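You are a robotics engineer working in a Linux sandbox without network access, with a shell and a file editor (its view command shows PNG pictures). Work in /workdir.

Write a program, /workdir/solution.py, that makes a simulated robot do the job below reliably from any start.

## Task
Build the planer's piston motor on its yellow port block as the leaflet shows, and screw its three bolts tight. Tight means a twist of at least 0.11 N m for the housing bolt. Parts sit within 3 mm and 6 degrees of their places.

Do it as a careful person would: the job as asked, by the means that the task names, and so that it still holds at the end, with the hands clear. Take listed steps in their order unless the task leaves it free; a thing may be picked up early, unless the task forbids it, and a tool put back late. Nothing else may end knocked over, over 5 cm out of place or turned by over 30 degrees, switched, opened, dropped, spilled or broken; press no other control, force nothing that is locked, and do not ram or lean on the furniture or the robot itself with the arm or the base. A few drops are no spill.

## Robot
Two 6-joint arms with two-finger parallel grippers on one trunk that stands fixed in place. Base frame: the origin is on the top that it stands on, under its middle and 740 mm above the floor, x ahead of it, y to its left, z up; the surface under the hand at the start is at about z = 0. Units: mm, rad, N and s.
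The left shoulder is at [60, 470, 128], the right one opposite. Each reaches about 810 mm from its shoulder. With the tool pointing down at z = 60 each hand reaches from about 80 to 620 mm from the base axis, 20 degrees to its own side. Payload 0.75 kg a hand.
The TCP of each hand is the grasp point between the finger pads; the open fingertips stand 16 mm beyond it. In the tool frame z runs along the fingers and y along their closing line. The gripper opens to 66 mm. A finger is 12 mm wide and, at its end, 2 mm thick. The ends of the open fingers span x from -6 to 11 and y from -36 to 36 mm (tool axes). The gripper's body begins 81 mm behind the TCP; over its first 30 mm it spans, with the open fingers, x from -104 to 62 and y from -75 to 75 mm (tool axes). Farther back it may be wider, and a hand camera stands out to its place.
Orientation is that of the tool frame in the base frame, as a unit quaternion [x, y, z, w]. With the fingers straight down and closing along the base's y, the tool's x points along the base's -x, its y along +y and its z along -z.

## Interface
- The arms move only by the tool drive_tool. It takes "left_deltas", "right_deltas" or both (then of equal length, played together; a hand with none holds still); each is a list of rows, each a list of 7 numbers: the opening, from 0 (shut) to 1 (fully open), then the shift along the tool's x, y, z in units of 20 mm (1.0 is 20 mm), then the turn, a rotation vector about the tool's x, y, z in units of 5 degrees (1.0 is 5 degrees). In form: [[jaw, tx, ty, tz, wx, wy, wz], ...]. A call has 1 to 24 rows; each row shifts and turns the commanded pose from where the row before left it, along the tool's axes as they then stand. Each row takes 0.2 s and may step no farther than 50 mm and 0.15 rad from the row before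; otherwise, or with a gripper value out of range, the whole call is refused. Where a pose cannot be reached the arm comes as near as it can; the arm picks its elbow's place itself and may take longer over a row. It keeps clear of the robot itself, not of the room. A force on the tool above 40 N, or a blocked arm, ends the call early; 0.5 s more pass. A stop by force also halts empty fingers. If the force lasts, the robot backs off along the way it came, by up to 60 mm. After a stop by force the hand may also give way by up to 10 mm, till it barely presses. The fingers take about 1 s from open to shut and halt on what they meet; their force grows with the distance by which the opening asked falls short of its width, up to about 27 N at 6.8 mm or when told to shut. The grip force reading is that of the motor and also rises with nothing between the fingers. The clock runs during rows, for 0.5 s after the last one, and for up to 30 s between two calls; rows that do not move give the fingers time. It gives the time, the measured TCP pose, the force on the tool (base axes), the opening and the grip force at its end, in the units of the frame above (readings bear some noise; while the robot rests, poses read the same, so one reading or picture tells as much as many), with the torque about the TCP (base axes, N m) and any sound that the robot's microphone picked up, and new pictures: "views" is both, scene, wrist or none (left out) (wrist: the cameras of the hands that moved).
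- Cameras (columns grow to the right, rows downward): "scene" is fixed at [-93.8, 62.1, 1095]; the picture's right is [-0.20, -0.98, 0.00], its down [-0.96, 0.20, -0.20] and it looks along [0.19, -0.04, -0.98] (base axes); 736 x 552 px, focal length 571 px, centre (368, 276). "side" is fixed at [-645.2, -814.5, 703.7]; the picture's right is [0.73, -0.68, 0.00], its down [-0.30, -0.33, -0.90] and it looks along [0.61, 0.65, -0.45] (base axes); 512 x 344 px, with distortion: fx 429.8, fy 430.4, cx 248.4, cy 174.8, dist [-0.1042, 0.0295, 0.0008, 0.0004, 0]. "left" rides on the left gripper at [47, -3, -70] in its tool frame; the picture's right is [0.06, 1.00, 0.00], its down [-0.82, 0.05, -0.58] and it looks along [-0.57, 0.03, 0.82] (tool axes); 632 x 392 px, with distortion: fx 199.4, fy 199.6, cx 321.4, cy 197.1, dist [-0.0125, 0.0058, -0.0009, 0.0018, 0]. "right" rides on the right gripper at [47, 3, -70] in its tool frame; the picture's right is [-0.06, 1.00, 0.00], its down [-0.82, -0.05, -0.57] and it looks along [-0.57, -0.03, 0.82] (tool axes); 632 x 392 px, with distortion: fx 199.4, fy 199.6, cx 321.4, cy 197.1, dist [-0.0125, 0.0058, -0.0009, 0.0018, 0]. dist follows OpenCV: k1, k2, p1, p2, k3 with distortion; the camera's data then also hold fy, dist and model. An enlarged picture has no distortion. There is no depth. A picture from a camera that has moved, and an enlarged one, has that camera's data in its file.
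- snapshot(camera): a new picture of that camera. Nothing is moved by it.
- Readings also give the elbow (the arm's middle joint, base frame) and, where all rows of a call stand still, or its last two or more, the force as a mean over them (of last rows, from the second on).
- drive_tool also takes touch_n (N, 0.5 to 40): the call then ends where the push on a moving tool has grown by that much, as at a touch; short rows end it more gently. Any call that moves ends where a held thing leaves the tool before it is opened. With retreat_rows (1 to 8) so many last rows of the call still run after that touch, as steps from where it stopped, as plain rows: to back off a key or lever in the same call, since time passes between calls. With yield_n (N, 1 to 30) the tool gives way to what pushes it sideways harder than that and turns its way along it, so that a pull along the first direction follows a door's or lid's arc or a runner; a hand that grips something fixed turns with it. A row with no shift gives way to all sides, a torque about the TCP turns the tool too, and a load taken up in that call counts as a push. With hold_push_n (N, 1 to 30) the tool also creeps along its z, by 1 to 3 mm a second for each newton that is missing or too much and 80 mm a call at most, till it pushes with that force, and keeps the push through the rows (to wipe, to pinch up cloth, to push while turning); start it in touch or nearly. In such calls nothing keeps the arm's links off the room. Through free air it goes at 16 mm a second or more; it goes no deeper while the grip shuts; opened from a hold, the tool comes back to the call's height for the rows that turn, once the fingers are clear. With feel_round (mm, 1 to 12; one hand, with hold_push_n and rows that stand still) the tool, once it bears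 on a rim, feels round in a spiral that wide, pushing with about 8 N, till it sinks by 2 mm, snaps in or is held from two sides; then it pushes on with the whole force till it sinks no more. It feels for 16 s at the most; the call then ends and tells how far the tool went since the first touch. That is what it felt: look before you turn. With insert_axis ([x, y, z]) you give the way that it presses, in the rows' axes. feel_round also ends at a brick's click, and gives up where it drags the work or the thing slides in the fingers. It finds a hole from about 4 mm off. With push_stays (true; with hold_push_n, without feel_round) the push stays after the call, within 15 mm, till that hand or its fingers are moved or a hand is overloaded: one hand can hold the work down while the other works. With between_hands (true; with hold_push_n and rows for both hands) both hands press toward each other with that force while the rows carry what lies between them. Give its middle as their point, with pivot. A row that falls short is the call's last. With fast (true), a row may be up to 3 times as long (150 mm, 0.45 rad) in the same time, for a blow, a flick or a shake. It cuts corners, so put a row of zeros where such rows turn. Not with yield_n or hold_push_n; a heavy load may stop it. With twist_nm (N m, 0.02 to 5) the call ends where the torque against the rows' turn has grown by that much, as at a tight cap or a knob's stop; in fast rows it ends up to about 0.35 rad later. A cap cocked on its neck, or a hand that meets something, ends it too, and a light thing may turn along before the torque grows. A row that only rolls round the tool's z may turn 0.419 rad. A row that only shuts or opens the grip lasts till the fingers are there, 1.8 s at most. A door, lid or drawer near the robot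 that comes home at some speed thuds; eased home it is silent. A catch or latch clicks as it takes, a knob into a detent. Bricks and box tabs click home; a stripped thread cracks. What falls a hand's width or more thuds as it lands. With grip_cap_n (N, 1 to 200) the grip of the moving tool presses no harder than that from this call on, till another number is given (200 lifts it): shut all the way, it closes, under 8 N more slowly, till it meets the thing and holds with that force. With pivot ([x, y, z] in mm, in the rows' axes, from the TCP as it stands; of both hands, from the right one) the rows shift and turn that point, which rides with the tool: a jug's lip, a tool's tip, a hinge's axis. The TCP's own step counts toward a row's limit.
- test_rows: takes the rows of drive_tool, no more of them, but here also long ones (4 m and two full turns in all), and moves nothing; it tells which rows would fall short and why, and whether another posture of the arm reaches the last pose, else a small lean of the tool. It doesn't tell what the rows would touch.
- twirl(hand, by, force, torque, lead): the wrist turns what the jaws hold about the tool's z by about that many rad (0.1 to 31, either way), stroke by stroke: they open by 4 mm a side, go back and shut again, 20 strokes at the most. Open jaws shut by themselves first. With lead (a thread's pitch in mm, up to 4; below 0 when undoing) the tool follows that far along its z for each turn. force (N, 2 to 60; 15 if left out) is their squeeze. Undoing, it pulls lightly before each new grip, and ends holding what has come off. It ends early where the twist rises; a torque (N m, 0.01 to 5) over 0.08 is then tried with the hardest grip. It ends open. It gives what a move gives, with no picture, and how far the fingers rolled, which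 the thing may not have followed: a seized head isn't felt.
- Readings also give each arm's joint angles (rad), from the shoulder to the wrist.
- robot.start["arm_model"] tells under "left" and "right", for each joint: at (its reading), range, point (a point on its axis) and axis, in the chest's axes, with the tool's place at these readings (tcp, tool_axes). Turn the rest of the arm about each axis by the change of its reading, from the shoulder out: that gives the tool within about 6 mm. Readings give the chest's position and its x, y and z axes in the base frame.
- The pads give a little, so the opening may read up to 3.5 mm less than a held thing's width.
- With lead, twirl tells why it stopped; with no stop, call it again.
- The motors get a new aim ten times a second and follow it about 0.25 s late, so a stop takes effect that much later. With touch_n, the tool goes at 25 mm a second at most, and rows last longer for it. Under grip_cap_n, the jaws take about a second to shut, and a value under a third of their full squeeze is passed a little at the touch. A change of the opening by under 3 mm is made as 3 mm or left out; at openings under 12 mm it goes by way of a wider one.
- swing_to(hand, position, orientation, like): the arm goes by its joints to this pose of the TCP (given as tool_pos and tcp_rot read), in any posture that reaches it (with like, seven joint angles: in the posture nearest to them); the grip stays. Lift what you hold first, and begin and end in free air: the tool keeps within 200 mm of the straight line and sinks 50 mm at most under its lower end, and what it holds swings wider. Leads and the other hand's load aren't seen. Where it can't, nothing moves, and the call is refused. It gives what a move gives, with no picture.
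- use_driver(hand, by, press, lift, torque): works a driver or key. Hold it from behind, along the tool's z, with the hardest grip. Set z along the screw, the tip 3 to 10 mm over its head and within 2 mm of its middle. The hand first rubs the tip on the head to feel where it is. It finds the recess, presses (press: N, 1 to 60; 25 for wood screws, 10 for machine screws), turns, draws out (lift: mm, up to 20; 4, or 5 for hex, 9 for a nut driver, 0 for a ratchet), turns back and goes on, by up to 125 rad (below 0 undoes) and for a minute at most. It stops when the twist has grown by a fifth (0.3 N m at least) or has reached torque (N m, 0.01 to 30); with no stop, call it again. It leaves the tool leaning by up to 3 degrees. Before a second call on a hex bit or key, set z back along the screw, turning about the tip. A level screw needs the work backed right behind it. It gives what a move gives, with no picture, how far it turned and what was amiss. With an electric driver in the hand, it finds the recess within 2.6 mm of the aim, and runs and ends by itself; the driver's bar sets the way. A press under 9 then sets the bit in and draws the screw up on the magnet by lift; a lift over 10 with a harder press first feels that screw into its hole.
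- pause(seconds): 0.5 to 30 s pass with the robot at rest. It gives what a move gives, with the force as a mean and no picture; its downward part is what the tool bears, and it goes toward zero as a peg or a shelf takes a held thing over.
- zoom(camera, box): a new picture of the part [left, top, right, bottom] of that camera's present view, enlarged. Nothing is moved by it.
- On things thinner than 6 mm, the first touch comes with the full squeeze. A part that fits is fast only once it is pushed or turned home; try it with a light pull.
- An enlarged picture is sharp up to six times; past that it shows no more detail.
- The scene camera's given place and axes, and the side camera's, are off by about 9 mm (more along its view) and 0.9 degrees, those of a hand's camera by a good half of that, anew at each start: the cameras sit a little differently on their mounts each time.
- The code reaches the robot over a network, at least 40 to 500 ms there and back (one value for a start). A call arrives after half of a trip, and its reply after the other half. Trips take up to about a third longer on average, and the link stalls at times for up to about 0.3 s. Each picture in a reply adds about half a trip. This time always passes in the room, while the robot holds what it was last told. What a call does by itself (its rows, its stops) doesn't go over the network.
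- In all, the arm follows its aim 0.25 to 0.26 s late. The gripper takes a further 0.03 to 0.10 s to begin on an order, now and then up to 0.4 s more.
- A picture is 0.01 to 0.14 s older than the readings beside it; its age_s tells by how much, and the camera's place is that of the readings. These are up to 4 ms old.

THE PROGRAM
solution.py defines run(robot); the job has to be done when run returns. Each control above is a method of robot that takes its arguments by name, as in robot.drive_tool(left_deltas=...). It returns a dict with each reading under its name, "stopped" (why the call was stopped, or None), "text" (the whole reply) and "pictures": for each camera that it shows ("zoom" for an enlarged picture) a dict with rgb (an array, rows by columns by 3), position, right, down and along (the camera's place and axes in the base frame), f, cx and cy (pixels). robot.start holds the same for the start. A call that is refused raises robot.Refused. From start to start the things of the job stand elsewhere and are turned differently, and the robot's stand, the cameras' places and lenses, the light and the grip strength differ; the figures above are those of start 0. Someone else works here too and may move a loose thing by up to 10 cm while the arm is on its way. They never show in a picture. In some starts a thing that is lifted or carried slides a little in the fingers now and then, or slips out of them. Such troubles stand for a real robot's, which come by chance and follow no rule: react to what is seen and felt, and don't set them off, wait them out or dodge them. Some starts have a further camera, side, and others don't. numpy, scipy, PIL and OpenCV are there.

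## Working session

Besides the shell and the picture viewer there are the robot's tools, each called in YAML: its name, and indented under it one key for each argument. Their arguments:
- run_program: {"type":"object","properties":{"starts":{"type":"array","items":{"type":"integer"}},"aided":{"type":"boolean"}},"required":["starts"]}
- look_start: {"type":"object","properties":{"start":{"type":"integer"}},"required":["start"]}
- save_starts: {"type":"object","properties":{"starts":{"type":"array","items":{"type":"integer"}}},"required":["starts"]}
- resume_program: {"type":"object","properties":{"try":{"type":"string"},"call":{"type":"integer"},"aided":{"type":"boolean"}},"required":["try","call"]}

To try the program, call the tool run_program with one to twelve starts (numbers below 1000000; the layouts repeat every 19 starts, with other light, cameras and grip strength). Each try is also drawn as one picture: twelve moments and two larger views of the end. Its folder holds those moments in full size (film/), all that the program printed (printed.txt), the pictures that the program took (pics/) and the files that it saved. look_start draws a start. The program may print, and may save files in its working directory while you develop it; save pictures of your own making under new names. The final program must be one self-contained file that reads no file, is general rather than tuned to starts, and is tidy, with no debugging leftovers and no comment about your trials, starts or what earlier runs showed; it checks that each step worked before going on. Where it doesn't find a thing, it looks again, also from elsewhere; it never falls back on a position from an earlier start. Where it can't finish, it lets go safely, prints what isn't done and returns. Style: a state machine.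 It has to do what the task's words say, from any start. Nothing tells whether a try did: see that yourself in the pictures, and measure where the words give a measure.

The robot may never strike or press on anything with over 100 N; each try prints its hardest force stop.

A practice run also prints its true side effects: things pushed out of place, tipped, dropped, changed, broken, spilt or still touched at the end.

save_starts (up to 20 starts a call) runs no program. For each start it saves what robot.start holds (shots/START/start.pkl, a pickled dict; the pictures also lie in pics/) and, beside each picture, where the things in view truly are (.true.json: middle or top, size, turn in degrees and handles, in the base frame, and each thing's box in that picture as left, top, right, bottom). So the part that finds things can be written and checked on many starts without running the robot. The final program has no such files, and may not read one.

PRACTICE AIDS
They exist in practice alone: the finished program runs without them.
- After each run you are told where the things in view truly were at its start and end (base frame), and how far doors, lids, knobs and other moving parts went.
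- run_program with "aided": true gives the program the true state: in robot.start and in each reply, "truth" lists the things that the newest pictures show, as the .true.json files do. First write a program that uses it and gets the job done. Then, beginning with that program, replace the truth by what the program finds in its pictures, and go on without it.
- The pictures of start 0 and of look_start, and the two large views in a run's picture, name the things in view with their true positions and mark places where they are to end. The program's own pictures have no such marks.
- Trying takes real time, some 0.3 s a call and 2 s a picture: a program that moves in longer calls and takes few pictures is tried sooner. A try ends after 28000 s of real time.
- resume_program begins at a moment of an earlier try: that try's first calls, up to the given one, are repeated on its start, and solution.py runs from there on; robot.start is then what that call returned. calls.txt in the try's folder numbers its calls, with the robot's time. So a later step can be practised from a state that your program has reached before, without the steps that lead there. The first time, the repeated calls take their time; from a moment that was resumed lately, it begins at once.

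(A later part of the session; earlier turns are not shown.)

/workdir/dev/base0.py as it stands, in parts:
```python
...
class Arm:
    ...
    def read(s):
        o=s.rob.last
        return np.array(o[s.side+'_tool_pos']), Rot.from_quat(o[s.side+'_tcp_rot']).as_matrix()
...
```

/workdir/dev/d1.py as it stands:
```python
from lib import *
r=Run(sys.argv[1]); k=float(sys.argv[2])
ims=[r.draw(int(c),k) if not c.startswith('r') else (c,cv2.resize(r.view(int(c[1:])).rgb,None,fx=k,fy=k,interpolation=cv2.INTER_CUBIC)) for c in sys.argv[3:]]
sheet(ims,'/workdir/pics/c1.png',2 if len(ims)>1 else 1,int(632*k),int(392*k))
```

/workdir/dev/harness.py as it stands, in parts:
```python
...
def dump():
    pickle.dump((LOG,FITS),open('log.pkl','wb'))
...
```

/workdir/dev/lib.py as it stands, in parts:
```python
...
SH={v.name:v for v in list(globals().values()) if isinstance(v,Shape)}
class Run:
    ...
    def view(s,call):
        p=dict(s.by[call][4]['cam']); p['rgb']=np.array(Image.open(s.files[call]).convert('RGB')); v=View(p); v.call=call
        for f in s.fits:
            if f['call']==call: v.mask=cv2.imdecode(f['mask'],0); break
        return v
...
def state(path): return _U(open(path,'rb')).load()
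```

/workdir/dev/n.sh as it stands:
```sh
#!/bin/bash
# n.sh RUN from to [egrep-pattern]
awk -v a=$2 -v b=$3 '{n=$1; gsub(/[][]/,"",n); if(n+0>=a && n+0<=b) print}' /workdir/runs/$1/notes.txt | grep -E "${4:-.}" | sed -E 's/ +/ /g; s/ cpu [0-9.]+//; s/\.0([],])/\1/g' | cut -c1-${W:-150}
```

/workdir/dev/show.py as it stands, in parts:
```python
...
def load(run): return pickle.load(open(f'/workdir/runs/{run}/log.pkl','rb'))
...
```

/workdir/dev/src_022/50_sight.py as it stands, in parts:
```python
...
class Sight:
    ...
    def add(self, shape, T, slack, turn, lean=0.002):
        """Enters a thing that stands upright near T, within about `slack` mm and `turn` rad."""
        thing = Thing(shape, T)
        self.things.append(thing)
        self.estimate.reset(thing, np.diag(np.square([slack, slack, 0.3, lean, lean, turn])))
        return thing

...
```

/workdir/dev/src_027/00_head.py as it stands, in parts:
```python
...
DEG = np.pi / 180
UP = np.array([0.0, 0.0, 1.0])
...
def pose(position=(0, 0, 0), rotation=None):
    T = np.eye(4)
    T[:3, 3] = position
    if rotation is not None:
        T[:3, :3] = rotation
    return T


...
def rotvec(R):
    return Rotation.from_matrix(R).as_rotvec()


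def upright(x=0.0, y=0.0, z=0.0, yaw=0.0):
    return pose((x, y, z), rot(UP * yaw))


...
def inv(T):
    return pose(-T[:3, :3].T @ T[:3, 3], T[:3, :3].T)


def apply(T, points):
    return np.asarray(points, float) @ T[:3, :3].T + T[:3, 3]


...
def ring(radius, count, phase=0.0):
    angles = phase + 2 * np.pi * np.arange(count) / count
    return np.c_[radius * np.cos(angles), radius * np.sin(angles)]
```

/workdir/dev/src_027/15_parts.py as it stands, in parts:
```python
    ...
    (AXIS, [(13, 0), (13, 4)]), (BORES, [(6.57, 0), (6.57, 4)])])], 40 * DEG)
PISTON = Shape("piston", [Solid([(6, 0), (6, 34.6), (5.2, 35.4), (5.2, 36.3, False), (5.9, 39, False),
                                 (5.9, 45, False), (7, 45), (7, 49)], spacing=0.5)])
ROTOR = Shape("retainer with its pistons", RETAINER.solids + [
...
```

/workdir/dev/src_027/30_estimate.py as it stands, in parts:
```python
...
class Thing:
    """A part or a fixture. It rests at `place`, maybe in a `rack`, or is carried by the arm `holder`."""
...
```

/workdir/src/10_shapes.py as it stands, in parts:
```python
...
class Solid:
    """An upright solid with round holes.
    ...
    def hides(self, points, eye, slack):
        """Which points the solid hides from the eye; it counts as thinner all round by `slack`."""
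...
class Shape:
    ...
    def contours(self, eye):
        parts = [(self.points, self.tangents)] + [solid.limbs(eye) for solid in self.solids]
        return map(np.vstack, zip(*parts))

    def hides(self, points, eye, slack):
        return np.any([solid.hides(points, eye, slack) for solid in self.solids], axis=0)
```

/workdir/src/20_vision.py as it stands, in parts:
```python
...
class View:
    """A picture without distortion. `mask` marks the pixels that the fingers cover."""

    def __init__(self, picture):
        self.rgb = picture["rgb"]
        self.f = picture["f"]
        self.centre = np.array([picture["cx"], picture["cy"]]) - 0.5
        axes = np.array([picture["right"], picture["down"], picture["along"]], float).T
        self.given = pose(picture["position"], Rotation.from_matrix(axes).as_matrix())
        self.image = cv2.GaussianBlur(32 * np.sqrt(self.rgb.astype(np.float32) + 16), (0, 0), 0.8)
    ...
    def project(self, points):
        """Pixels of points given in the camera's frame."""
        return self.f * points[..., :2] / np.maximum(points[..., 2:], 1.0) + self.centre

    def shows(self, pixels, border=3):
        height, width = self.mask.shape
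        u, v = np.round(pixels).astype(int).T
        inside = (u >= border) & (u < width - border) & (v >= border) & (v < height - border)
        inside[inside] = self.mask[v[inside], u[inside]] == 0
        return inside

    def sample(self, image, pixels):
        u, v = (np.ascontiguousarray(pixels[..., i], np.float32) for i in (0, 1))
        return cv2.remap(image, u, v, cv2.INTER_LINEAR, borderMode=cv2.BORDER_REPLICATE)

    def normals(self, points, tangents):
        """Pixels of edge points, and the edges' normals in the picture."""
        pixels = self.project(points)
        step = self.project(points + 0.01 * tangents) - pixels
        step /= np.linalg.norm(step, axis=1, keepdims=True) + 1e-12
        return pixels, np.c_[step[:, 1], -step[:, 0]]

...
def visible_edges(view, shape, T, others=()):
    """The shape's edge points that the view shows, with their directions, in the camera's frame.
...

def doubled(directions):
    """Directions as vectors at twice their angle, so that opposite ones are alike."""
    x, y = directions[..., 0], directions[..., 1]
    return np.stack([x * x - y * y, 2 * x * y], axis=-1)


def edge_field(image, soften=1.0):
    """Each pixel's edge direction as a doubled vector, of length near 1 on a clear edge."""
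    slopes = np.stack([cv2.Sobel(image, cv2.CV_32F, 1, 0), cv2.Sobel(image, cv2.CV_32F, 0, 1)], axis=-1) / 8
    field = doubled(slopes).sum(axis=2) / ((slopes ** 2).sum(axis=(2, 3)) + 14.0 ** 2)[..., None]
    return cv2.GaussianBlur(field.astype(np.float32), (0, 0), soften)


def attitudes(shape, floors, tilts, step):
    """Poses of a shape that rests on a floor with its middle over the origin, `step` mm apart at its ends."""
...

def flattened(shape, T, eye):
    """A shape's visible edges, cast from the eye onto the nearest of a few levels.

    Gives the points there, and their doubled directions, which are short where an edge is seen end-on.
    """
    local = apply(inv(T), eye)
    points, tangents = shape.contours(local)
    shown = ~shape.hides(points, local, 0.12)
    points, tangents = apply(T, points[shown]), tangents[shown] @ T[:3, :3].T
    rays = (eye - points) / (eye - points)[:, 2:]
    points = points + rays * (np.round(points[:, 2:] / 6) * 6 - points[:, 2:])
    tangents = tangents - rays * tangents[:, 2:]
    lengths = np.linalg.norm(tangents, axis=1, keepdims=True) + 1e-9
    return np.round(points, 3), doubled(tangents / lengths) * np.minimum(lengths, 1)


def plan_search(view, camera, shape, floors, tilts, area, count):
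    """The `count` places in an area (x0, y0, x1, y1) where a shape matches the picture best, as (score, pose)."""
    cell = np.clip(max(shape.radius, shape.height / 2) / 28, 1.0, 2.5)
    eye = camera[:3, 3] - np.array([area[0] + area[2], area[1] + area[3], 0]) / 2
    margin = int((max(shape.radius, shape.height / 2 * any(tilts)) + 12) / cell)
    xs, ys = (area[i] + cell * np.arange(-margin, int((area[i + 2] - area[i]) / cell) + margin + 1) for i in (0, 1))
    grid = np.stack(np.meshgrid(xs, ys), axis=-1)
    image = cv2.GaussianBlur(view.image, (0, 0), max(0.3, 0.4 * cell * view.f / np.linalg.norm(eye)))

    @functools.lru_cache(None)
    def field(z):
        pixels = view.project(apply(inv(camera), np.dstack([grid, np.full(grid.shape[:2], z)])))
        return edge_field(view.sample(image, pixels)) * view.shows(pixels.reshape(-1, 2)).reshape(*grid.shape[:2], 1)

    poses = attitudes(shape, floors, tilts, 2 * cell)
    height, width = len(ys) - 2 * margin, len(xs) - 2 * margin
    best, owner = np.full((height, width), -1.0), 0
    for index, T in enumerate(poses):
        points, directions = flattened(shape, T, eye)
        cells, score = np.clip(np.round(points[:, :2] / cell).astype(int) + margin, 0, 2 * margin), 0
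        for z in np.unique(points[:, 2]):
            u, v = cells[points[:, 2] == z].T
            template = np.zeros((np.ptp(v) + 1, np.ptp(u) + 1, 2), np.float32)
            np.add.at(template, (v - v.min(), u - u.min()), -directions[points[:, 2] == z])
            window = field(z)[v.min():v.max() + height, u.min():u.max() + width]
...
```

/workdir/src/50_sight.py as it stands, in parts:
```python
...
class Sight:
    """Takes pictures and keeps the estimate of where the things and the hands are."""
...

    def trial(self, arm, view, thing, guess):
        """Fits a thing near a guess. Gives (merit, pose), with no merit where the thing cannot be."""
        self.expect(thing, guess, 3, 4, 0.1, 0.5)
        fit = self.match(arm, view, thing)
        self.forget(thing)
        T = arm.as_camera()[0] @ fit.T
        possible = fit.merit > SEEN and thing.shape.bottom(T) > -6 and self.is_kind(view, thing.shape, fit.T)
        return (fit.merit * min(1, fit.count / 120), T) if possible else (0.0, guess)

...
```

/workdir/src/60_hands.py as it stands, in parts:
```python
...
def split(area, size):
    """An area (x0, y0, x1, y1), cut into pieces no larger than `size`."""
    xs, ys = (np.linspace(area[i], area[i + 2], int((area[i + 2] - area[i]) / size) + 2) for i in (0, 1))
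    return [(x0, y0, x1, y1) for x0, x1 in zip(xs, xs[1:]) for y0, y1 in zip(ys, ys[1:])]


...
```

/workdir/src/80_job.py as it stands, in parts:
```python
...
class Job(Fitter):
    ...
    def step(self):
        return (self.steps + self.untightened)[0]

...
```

View /workdir/pics/c1.png

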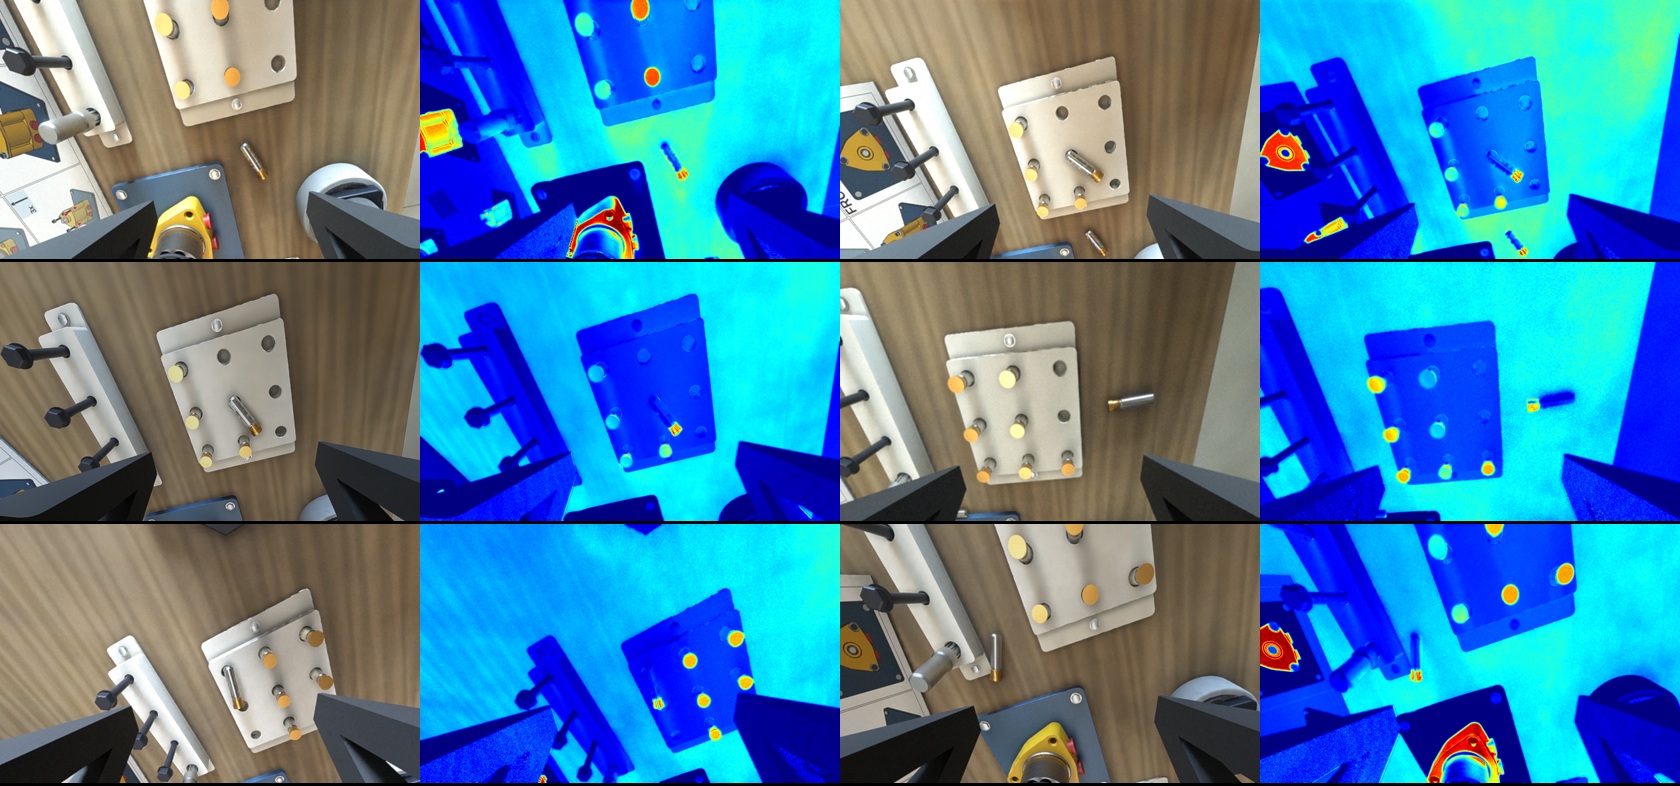

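```bash
cd /workdir; cp -r src dev/src_028; python3 - <<'E'
import re
def sub(path,a,b):
    s=open(path).read(); assert s.count(a)==1,(path,a,s.count(a)); open(path,'w').write(s.replace(a,b))
sub('src/15_parts.py','''[Solid([(6, 0), (6, 34.6), (5.2, 35.4), (5.2, 36.3, False), (5.9, 39, False),
                                 (5.9, 45, False), (7, 45), (7, 49)], spacing=0.5)])''','''[Solid([(4.4, 0), (5.95, 1.6), (5.95, 34.6), (5.2, 35.4), (5.2, 36.3, False), (5.9, 39, False),
                                 (5.9, 45, False), (7, 45), (7, 49)], spacing=0.5)])''')
V='src/20_vision.py'
sub(V,'''    """A picture without distortion. `mask` marks the pixels that the fingers cover."""''','''    """A picture without distortion. `mask` marks the pixels to ignore, such as those of the fingers."""''')
sub(V,'''    def normals(self, points, tangents):''','''    def warmth(self, pixels):
        """How much warmer than wood the colour is: about 0.5 on brass and -0.3 on steel."""
        red, _, blue = np.moveaxis(self.sample(self.image, pixels), -1, 0)
        return np.clip(2 * np.log(red / blue) - 0.35, -0.3, 0.55)

    def normals(self, points, tangents):''')
sub(V,'''def doubled(directions):''','''def shoe_pattern(eye):
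    """Points on a piston's brass shoe, on its steel body and round the shoe, with weights for their warmth."""
    side = np.cross(UP, eye) / np.hypot(*eye[:2])
    shoe = [UP * z + side * y for z in np.arange(39, 48, 2) for y in (-4, -2, 0, 2, 4)]
    body = [UP * z + side * y for z in np.arange(4, 33, 3) for y in (-2.5, 0, 2.5)]
    around = [UP * (44 + z) + side * y for z, y in ring(13, 16) if z > -6]
    weights = [np.full(len(group), total / len(group)) for group, total in ((shoe, 1), (body, -0.6), (around, -0.4))]
    return np.array(shoe + body + around), np.concatenate(weights)


def shoe_merit(view, T):
    """What the colours say for (above 0) or against a piston that is seen from the side at T."""
    points, weights = shoe_pattern(inv(T)[:3, 3])
    pixels = view.project(apply(T, points))
    return weights @ (view.warmth(pixels[None])[0] * view.shows(pixels)) - 0.28


def doubled(directions):''')
s=open(V).read(); i=s.index('def flattened(')
s=s[:i]+'''def flattened(shape, T, eye):
    """What a shape should look like from the eye, cast onto the nearest of a few levels.

    Gives points there, each with the weights for its edge's doubled direction and for its warmth.
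    """
    local = apply(inv(T), eye)
    points, tangents = shape.contours(local)
    shown = ~shape.hides(points, local, 0.12)
    points, tangents = apply(T, points[shown]), tangents[shown] @ T[:3, :3].T
    tangents = tangents - (eye - points) / (eye - points)[:, 2:] * tangents[:, 2:]
    lengths = np.linalg.norm(tangents, axis=1, keepdims=True) + 1e-9
    weights = np.c_[-doubled(tangents / lengths) * np.minimum(lengths, 1), 0 * lengths]
    weights /= np.sqrt(np.minimum(lengths, 1).sum())
    if shape is PISTON:
        patch, tints = shoe_pattern(local)
        points, weights = np.r_[points, apply(T, patch)], np.r_[weights, np.outer(tints, [0, 0, TINT])]
    rays = (eye - points) / (eye - points)[:, 2:]
    return np.round(points + rays * (np.round(points[:, 2:] / 6) * 6 - points[:, 2:]), 3), weights


def plan_search(view, camera, shape, floors, tilts, area, count):
    """The `count` places in an area (x0, y0, x1, y1) where a shape matches the picture best, as (score, pose)."""
    cell = np.clip(max(shape.radius, shape.height / 2) / 28, 1.0, 2.5)
    eye = camera[:3, 3] - np.array([area[0] + area[2], area[1] + area[3], 0]) / 2
    margin = int((max(shape.radius, shape.height / 2 * any(tilts)) + 16) / cell)
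    xs, ys = (area[i] + cell * np.arange(-margin, int((area[i + 2] - area[i]) / cell) + margin + 1) for i in (0, 1))
    grid = np.stack(np.meshgrid(xs, ys), axis=-1)
    image = cv2.GaussianBlur(view.image, (0, 0), max(0.3, 0.4 * cell * view.f / np.linalg.norm(eye)))

    @functools.lru_cache(None)
    def field(z):
        pixels = view.project(apply(inv(camera), np.dstack([grid, np.full(grid.shape[:2], z)])))
        shown = view.shows(pixels.reshape(-1, 2)).reshape(*grid.shape[:2], 1)
        return np.dstack([edge_field(view.sample(image, pixels)), view.warmth(pixels)]) * shown

    poses = attitudes(shape, floors, tilts, 2 * cell)
    height, width = len(ys) - 2 * margin, len(xs) - 2 * margin
    best, owner = np.full((height, width), -1.0), 0
    for index, T in enumerate(poses):
        points, weights = flattened(shape, T, eye)
        cells, score = np.clip(np.round(points[:, :2] / cell).astype(int) + margin, 0, 2 * margin), 0
        for z in np.unique(points[:, 2]):
            u, v = cells[points[:, 2] == z].T
            template = np.zeros((np.ptp(v) + 1, np.ptp(u) + 1, 3), np.float32)
            np.add.at(template, (v - v.min(), u - u.min()), weights[points[:, 2] == z])
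            window = field(z)[v.min():v.max() + height, u.min():u.max() + width]
            score = score + cv2.matchTemplate(window, template, cv2.TM_CCORR)
        best, owner = np.maximum(best, score), np.where(score > best, index, owner)
    places = []
    for _ in range(count):
        v, u = np.unravel_index(best.argmax(), best.shape)
        places.append((best[v, u], pose((xs[u + margin], ys[v + margin], 0)) @ poses[owner[v, u]]))
        cv2.circle(best, (int(u), int(v)), int(15 / cell), -1.0, -1)
    return places
TINT=8.0
'''
open(V,'w').write(s)
sub('src/50_sight.py','''    def trial(self, arm, view, thing, guess):''','''    def blot_out(self, arm, view):
        """Masks what the known things account for: their edges, and the whole of their tall solids."""
        back, mask = inv(arm.as_camera()[0]), view.mask.copy()
        for thing in self.things:
            T = back @ thing.pose
            for pixel in view.project(visible_edges(view, thing.shape, T)[0]).astype(int).tolist():
                cv2.circle(mask, pixel, 2, 1, -1)
            for solid in thing.shape.solids:
                skin = apply(T, solid.skin())
                if thing.pose[2, 3] + solid.top > 38 and skin[:, 2].min() > 30:
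                    cv2.fillConvexPoly(mask, cv2.convexHull(view.project(skin).astype(np.int32)), 1)
        view.mask = mask

    def trial(self, arm, view, thing, guess):''')
E
cd dev; cat > mkset2.py <<'E'
# add the known things (true gauge) to each labelled view
from lib import *
D=pickle.load(open('fallen.pkl','rb'))
for d in D:
    fs=sorted(glob.glob('/workdir/runs/028_start%d/state_*_trouble*.pkl'%d['start']),key=lambda f:int(f.split('state_')[1].split('_')[0]))
    f=[x for x in fs if int(x.split('state_')[1].split('_')[0])>=d['fall']-2][0]; j=state(f)
    G=min([upright(105,-215,0,y)@inv(j.tray.pose) for y in (0,np.pi)],key=lambda T:np.abs(rotvec(T[:3,:3])).sum())
    d['things']=[(t.shape.name,G@t.pose) for t in j.things if t is not j.step.part]
pickle.dump(D,open('fallen.pkl','wb')); print(d['things'][0])
E
python3 mkset2.py
cat > f7.py <<'E'
from lib import *
import lib
cv2.setNumThreads(1)
D=[d for d in pickle.load(open('fallen.pkl','rb')) if d['pic']['f']<480]
class Eye:
    def __init__(s,T): s.T=T
    def as_camera(s): return s.T,np.eye(6)
def sight(d):
    s=Sight.__new__(Sight); s.things=[]
    for n,T in d['things']: t=Thing(SH[n]); t.place=T; s.things.append(t)
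    return s
if __name__=='__main__':
  k=int(sys.argv[1]); lib.TINT=float(sys.argv[2])
  for d in D[k::2]:
    v=View(d['pic']); v.mask=d['mask']; s=sight(d); s.blot_out(Eye(d['cam']),v); t=time.time()
    c=d['cam']; mid=c[:3,3]-c[:3,2]*c[2,3]/c[2,2]; mid=np.clip(mid[:2],d['middle'][:2]-90,d['middle'][:2]+90)
    P=plan_search(v,c,PISTON,[0,18],DEG*np.array([0,90]),(*(mid-100),*(mid+100)),6)
    e=[np.linalg.norm((v.project(apply(inv(c),[apply(T,PISTON.middle)]))-v.project(apply(inv(c),[d['middle']]))))/v.f*np.linalg.norm(c[:3,3]-d['middle']) for _,T in P]
    r=[i for i in range(6) if e[i]<10]; T=P[r[0]][1] if r else P[0][1]
    print(d['start'],d['call'],'rank',r,'sc',np.array([p[0] for p in P[:4]]),'err %.1f'%min(e),'az %.0f z %.0f/%.0f'%(np.arctan2(T[1,2],T[0,2])/DEG,apply(T,PISTON.middle)[2],d['middle'][2]),'%.0fs'%(time.time()-t),flush=True)
E
(python3 f7.py 0 8 > /tmp/a0 & python3 f7.py 1 8 > /tmp/a1; wait); cat /tmp/a0 /tmp/a1 | sort -n -k1,1 -k2,2
```

```text
('port block', array([[  1.  ,   0.  ,   0.  , 209.62],
       [ -0.  ,   1.  ,   0.  ,  -0.33],
       [ -0.  ,  -0.  ,   1.  ,   0.28],
       [  0.  ,   0.  ,   0.  ,   1.  ]]))
1 506 rank [0] sc [9.99 5.86 5.77 5.41] err 1.4 az 117 z 7/7 3s
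1 605 rank [0, 1] sc [9.94 7.52 4.83 4.78] err 2.8 az 112 z 7/7 3s
1 1506 rank [0] sc [12.12  7.84  7.58  6.54] err 1.7 az 5 z 7/7 3s
1 1539 rank [0] sc [11.78  8.9   8.37  8.14] err 1.3 az 5 z 7/7 3s
1 3305 rank [0, 5] sc [11.21 10.45  9.91  7.84] err 2.1 az 126 z 25/24 3s
1 3394 rank [0] sc [11.47  9.7   8.32  6.8 ] err 3.4 az 131 z 25/24 3s
1 4532 rank [1] sc [10.61 10.46  6.59  6.17] err 0.1 az 140 z 7/7 3s
1 4565 rank [0] sc [11.8   9.24  7.05  6.45] err 1.1 az 140 z 7/7 3s
3 329 rank [0] sc [12.06  8.32  8.24  7.36] err 2.0 az 112 z 25/24 3s
3 395 rank [0] sc [10.68  8.74  6.15  6.12] err 5.1 az 122 z 25/24 3s
3 1443 rank [0] sc [8.6  6.92 5.47 5.38] err 5.1 az -154 z 25/40 3s
3 1476 rank [0] sc [9.72 6.11 5.53 4.87] err 6.0 az -140 z 7/40 3s
4 190 rank [0] sc [11.16  6.35  5.7   5.3 ] err 1.1 az 0 z 7/6 3s
4 226 rank [0, 1] sc [9.04 7.21 6.06 5.3 ] err 0.7 az 5 z 7/6 3s
4 2251 rank [0] sc [8.48 5.07 4.82 4.69] err 1.7 az 9 z 25/7 3s
4 3431 rank [0, 3] sc [9.1  6.79 6.74 6.55] err 1.8 az 65 z 7/6 3s
4 3467 rank [0] sc [9.81 7.75 6.78 5.12] err 3.9 az 80 z 7/6 3s
4 6453 rank [0] sc [10.24  8.6   6.79  6.43] err 1.5 az 19 z 7/7 3s
4 6486 rank [0] sc [11.34  8.72  6.88  6.3 ] err 0.5 az 19 z 7/7 3s
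5 537 rank [0, 1] sc [9.27 7.21 6.67 5.61] err 0.4 az 80 z 25/24 3s
5 570 rank [0] sc [9.32 7.25 6.1  5.85] err 5.5 az 84 z 25/24 3s
5 2204 rank [0] sc [10.54  5.95  5.75  5.67] err 1.2 az -107 z 25/24 3s
5 2293 rank [0, 3] sc [7.81 5.95 5.72 5.07] err 4.8 az -107 z 25/24 3s
5 5179 rank [0] sc [9.22 6.81 6.8  6.04] err 1.6 az 136 z 25/6 3s
7 224 rank [0] sc [9.65 7.13 5.58 5.24] err 2.5 az -154 z 25/6 3s
7 1522 rank [0, 1] sc [8.62 7.68 6.53 6.29] err 4.3 az 65 z 25/6 3s
7 1555 rank [0] sc [8.82 8.37 8.18 7.92] err 4.2 az 75 z 25/6 3s
7 2647 rank [0] sc [10.53  6.24  5.91  5.89] err 1.0 az 117 z 7/7 3s
7 2747 rank [0] sc [8.62 7.86 5.78 5.75] err 2.9 az 112 z 7/7 3s
7 5112 rank [0] sc [8.79 6.1  5.51 5.48] err 1.5 az 108 z 25/12 3s
7 5145 rank [0] sc [9.05 7.74 7.28 7.12] err 0.8 az 108 z 25/12 3s
```

```bash
cd /workdir; for a in "start5 1990 2055" "start6 545 700" "start3 2557 2680"; do set -- $a; echo "=== $a"; W=170 dev/n.sh 028_$1 $2 $3 'TROUBLE|STOPPED|GRASPED|FAILED|DROPPED|truth (drive|piston )' | head -24; done; echo; grep -n "GRASPED" runs/028_start5/notes.txt | sed -n 1,20p | cut -c1-150
```

```text
=== start5 1990 2055
[2026] GRASPED piston 12.4 [46.41 -1.26 13.17] [-42.7 83.77 -44.31]
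[2032] TROUBLE fit piston 13 Trouble('the piston is held up')
[2040] TROUBLE fit piston 13 Trouble('the piston is held up')
[2049] TROUBLE fit piston 13 Trouble('the piston is held up')
[2051] TROUBLE fit piston 13 Trouble('a pose is out of reach')
[2051] FAILED piston 13
=== start6 545 700
[545] DROPPED drive shaft row 9 of 20 [214.99 -45.78 243.74]
[545] TROUBLE fit drive shaft 6 Trouble('rehearsed drop')
[594] drive_tool STOPPED stopped in row 4 (right hand): the force on the tool passed its limit at 44 N (the readings are from after the stop); the commanded pose is now t
[594] TROUBLE fetch drive shaft 6 Trouble('stopped in row 4 (right hand): the force on the tool passed its limit at 44 N (the readings are from after the stop); the comma
[653] TROUBLE fetch drive shaft 6 Trouble('the hand does not get there')
=== start3 2557 2680
[2557] DROPPED drive shaft row 5 of 19 [ 236.72 -112.98 241.15]
[2557] TROUBLE fit drive shaft 6 Trouble('rehearsed drop')
[2647] truth drive shaft [[395, -218, 10], 172, 92]
[2649] truth drive shaft [[396, -222, 39], 171, 93]
[2649] GRASPED drive shaft 15.1 [88.68 1.29 11.39] [-35.33 85.56 -33.52]
[2650] truth drive shaft [[248, -39, 157], -85, 20]
[2651] truth piston retainer [[210, 1, 103], -90, 2]
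[2651] truth drive shaft [[227, -4, 156], -83, 15]
[2652] truth piston retainer [[210, 1, 103], -90, 1]
[2652] truth drive shaft [[227, -4, 157], -83, 15]
[2652] TROUBLE fit drive shaft 6 Trouble('the place for the drive shaft is not seen')
[2653] truth drive shaft [[227, -4, 160], -83, 15]
[2655] truth piston retainer [[210, 0, 103], -90, 2]
[2655] truth drive shaft [[219, -15, 156], -123, 17]
[2656] TROUBLE fit drive shaft 6 Trouble('the place for the drive shaft is not seen')
[2657] truth drive shaft [[219, -16, 164], -123, 17]
[2658] truth drive shaft [[219, -16, 163], -123, 17]
[2659] truth drive shaft [[211, -8, 162], -142, 6]
[2660] TROUBLE fit drive shaft 6 Trouble('the place for the drive shaft is not seen')
[2661] truth drive shaft [[212, -9, 172], -142, 6]
[2662] truth drive shaft [[211, -7, 164], -142, 5]
[2663] TROUBLE fit drive shaft 6 Trouble('the place for the drive shaft is not seen')
[2664] truth drive shaft [[211, -7, 173], -142, 5]
[2665] truth drive shaft [[212, -7, 161], -132, 3]

162:[65] GRASPED valve plate 58.4 [ 1.99  0.1  17.93] [  -0.45   -0.09 -110.83]
263:[104] GRASPED valve plate 58.4 [ 1.74  0.09 17.48] [ 0.06  0.46 70.58]
309:[129] GRASPED cylinder barrel 59.6 [ 1.53  0.16 42.08] [ -0.44   0.12 -85.28]
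431:[168] GRASPED cylinder barrel 59.6 [ 1.55  0.   42.27] [ 0.09  0.23 -5.15]
482:[197] GRASPED ball guide 27.6 [ 2.19  0.13 19.07] [-0.56 -0.36 80.71]
526:[237] GRASPED ball guide 27.6 [ 1.78  0.12 18.87] [ -7.86  -2.02 146.55]
575:[260] GRASPED piston retainer 59.1 [ 2.01  0.17 16.99] [  0.05   0.18 -90.76]
640:[305] GRASPED piston retainer 0.0 [ 3.61  1.29 21.77] [ -0.82  -0.23 -74.93]
900:[426] GRASPED piston retainer 59.1 [ 1.6   0.1  19.34] [  -0.68    0.17 -112.38]
955:[452] GRASPED piston 12.4 [ 1.56  0.83 58.7 ] [  -1.51   -0.36 -103.04]
1043:[490] GRASPED piston 12.4 [ 1.65  0.46 59.85] [  -0.92   -0.15 -103.38]
1113:[519] GRASPED piston 12.4 [ 1.7   0.23 59.27] [  -0.62   -0.   -102.99]
3230:[2026] GRASPED piston 12.4 [46.41 -1.26 13.17] [-42.7   83.77 -44.31]
3318:[2068] GRASPED piston 12.4 [ 1.93 -0.05 59.51] [ -0.17   0.16 -88.65]
3393:[2103] GRASPED piston 12.4 [ 2.89  0.23 59.57] [ -0.84   0.3  -88.15]
3460:[2130] GRASPED piston 12.4 [ 1.9  -0.69 60.2 ] [   0.22    0.94 -103.5 ]
3536:[2160] GRASPED piston 12.4 [ 1.12 -0.5  60.35] [  0.05   0.76 -88.25]
3603:[2186] GRASPED piston 12.4 [ 1.48 -0.39 60.2 ] [ -0.33   0.97 -88.28]
7846:[5095] GRASPED piston 12.4 [ 1.44 -0.16 60.2 ] [ -0.03   0.23 -88.52]
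13113:[8835] GRASPED drive shaft 15.2 [ 11.76  -0.16 106.57] [ 4.38  7.26 61.58]
```

```bash
cd /workdir; W=150 dev/n.sh 028_start3 2646 2676 | grep -v "truth piston " | head -70; cd dev; python3 d1.py 028_start3 1 2648 2652 2656 2660 2663 2666 2>&1 | tail -3
```

```text
[2646] mv r n 1 dq [ 0 0 4 -14 -3 23] mm [-1.6 -0.5 -1.4] tcp [ 399.7 -180.9 22.1] 
[2647] truth drive shaft [[395, -218, 10], 172, 92]
[2648] fit drive shaft f 340 sup 0.46 mer 0.46 d [0.91 0.91 0.17] [ 0.82 -0.43 0.01] chi 0.7
[2648] fit drive shaft f 340 sup 0.46 mer 0.46 d [0.9 0.94 0.16] [ 0.84 -0.42 0.01] chi 0.4
[2649] truth drive shaft [[396, -222, 39], 171, 93]
[2649] mv r n 6 dq [ 0 -59 -50 0 110 -1] mm [ 0.9 -4.3 -10.7] tcp [ 400.9 -185.2 51.3] contact
[2649] GRASPED drive shaft 15.1 [88.68 1.29 11.39] [-35.33 85.56 -33.52]
[2649] STATE fit drive shaft 6 t=6478
[2650] truth drive shaft [[248, -39, 157], -85, 20]
[2651] truth motor piston [[214, 22, 85], -111, 0]
[2651] truth motor piston [[232, 1, 85], -107, 0]
[2651] truth motor piston [[199, 19, 85], -95, 1]
[2651] truth motor piston [[226, -14, 85], -95, 1]
[2651] truth drive shaft [[227, -4, 156], -83, 15]
[2651] mv r n 21 dq [ 141 269 -316 1469 697 -1224] mm [ 4.9 -0.2 -13.4] tcp [227. -5. 197.] 
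[2652] truth drive shaft [[227, -4, 157], -83, 15]
[2652] fit drive shaft f 196 sup 0.36 mer 0.33 d [-2.54 3.39 0.65] [ 1.15 -0.81 -0.04] chi 2.9
[2652] fit drive shaft f 196 sup 0.37 mer 0.36 d [-2.7 3.48 0.78] [ 1.14 -0.89 -0.03] chi 1.2
[2652] SLID drive shaft [-0.56 -2.08 3.71] [ 0.01 0.28 -1.38]
[2652] fit port block f 196 sup 0.00 mer 0.00 d [0. 0. 0.] [0. 0. 0.] chi 0.0
[2652] fit cylinder barrel f 196 sup 0.00 mer 0.00 d [0. 0. 0.] [0. 0. 0.] chi 0.0
[2652] fit retainer with its pistons f 196 sup 0.00 mer 0.00 d [0. 0. 0.] [0. 0. 0.] chi 0.0
[2652] TROUBLE fit drive shaft 6 Trouble('the place for the drive shaft is not seen')
[2652] STATE recover drive shaft 6 t=6487
[2653] truth motor piston [[227, -13, 85], -96, 1]
[2653] truth drive shaft [[227, -4, 160], -83, 15]
[2653] mv r n 2 dq [ 0 -18 -11 9 3 31] mm [ 0.5 0.8 -9.3] tcp [227.6 -4.1 200.3] contact
[2653] STATE fit drive shaft 6 t=6491
[2655] truth motor piston [[214, 22, 85], -111, 1]
[2655] truth motor piston [[227, -13, 85], -96, 0]
[2655] truth drive shaft [[219, -15, 156], -123, 17]
[2655] mv r n 12 dq [ 13 -439 735 373 -574 -359] mm [ 2. 0. -12.8] tcp [219.9 -14.6 197. ] 
[2656] fit drive shaft f 196 sup 0.28 mer 0.27 d [ 1.59 -0.3 -0.42] [ 0.04 -0.67 -0.02] chi 1.0
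[2656] fit drive shaft f 196 sup 0.36 mer 0.33 d [ 5.59 -14.97 3.09] [-9.77 -3.44 0.03] chi 2.6
[2656] SLID drive shaft [ -3.37 1.57 -15.85] [ 0.08 10.29 1.2 ]
[2656] fit port block f 196 sup 0.00 mer 0.00 d [0. 0. 0.] [0. 0. 0.] chi 0.0
[2656] fit cylinder barrel f 196 sup 0.00 mer 0.00 d [0. 0. 0.] [0. 0. 0.] chi 0.0
[2656] fit retainer with its pistons f 196 sup 0.00 mer 0.00 d [0. 0. 0.] [0. 0. 0.] chi 0.0
[2656] TROUBLE fit drive shaft 6 Trouble('the place for the drive shaft is not seen')
[2656] STATE recover drive shaft 6 t=6497
[2657] truth drive shaft [[219, -16, 164], -123, 17]
[2657] mv r n 2 dq [ 0 -22 -8 -9 -8 30] mm [-0.4 -0.2 -2.4] tcp [219.5 -14.8 204.6] contact
[2657] STATE fit drive shaft 6 t=6500
[2658] truth drive shaft [[219, -16, 163], -123, 17]
[2659] truth drive shaft [[211, -8, 162], -142, 6]
[2659] mv r n 8 dq [ 142 -41 254 588 -6 -473] mm [ 0.9 1.2 -2.5] tcp [212.8 -14.5 202.7] 
[2660] fit drive shaft f 196 sup 0.35 mer 0.33 d [ 1.04 -4.05 -1.21] [-1.07 -0.46 -0.08] chi 2.1
[2660] fit drive shaft f 196 sup 0.40 mer 0.39 d [ 1.09 -10.41 -2.82] [-3.89 -0.46 -0.04] chi 1.6
[2660] SLID drive shaft [ 0.38 -0.6 -4.29] [-0. 1.12 -0.35]
[2660] fit port block f 196 sup 0.00 mer 0.00 d [0. 0. 0.] [0. 0. 0.] chi 0.0
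[2660] fit cylinder barrel f 196 sup 0.00 mer 0.00 d [0. 0. 0.] [0. 0. 0.] chi 0.0
[2660] fit retainer with its pistons f 196 sup 0.00 mer 0.00 d [0. 0. 0.] [0. 0. 0.] chi 0.0
[2660] TROUBLE fit drive shaft 6 Trouble('the place for the drive shaft is not seen')
[2660] STATE recover drive shaft 6 t=6506
[2661] truth drive shaft [[212, -9, 172], -142, 6]
[2661] mv r n 2 dq [ 0 -29 -5 -7 -26 24] mm [-0. -1.1 -0.5] tcp [212.7 -15.6 212.2] contact
[2661] STATE fit drive shaft 6 t=6509
[2662] truth drive shaft [[211, -7, 164], -142, 5]
[2662] mv r n 3 dq [ 8 37 -4 24 46 -23] mm [ 0.5 -0.4 -1.9] tcp [212.1 -13.7 204.1] 
[2663] fit drive shaft f 196 sup 0.39 mer 0.37 d [ 0.33 -2.44 -0.61] [-1.77 -0.3 -0.03] chi 1.7
[2663] fit drive shaft f 196 sup 0.44 mer 0.43 d [ 0.17 -6.61 -1.64] [-3.69 -0.18 0.04] chi 1.1
[2663] SLID drive shaft [ 0.07 -0.07 -2.54] [-0.01 1.79 -0.11]
[2663] fit port block f 196 sup 0.00 mer 0.00 d [0. 0. 0.] [0. 0. 0.] chi 0.0
[2663] fit cylinder barrel f 196 sup 0.00 mer 0.00 d [0. 0. 0.] [0. 0. 0.] chi 0.0
[2663] fit retainer with its pistons f 196 sup 0.00 mer 0.00 d [0. 0. 0.] [0. 0. 0.] chi 0.0
[2663] TROUBLE fit drive shaft 6 Trouble('the place for the drive shaft is not seen')
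[2663] STATE recover drive shaft 6 t=6512
[2664] truth drive shaft [[211, -7, 173], -142, 5]
[2664] mv r n 2 dq [ 0 -29 -5 -7 -26 23] mm [ 0.4 -0.4 -0.8] tcp [212.5 -14. 213.3] contact
[2664] STATE fit drive shaft 6 t=6515
```

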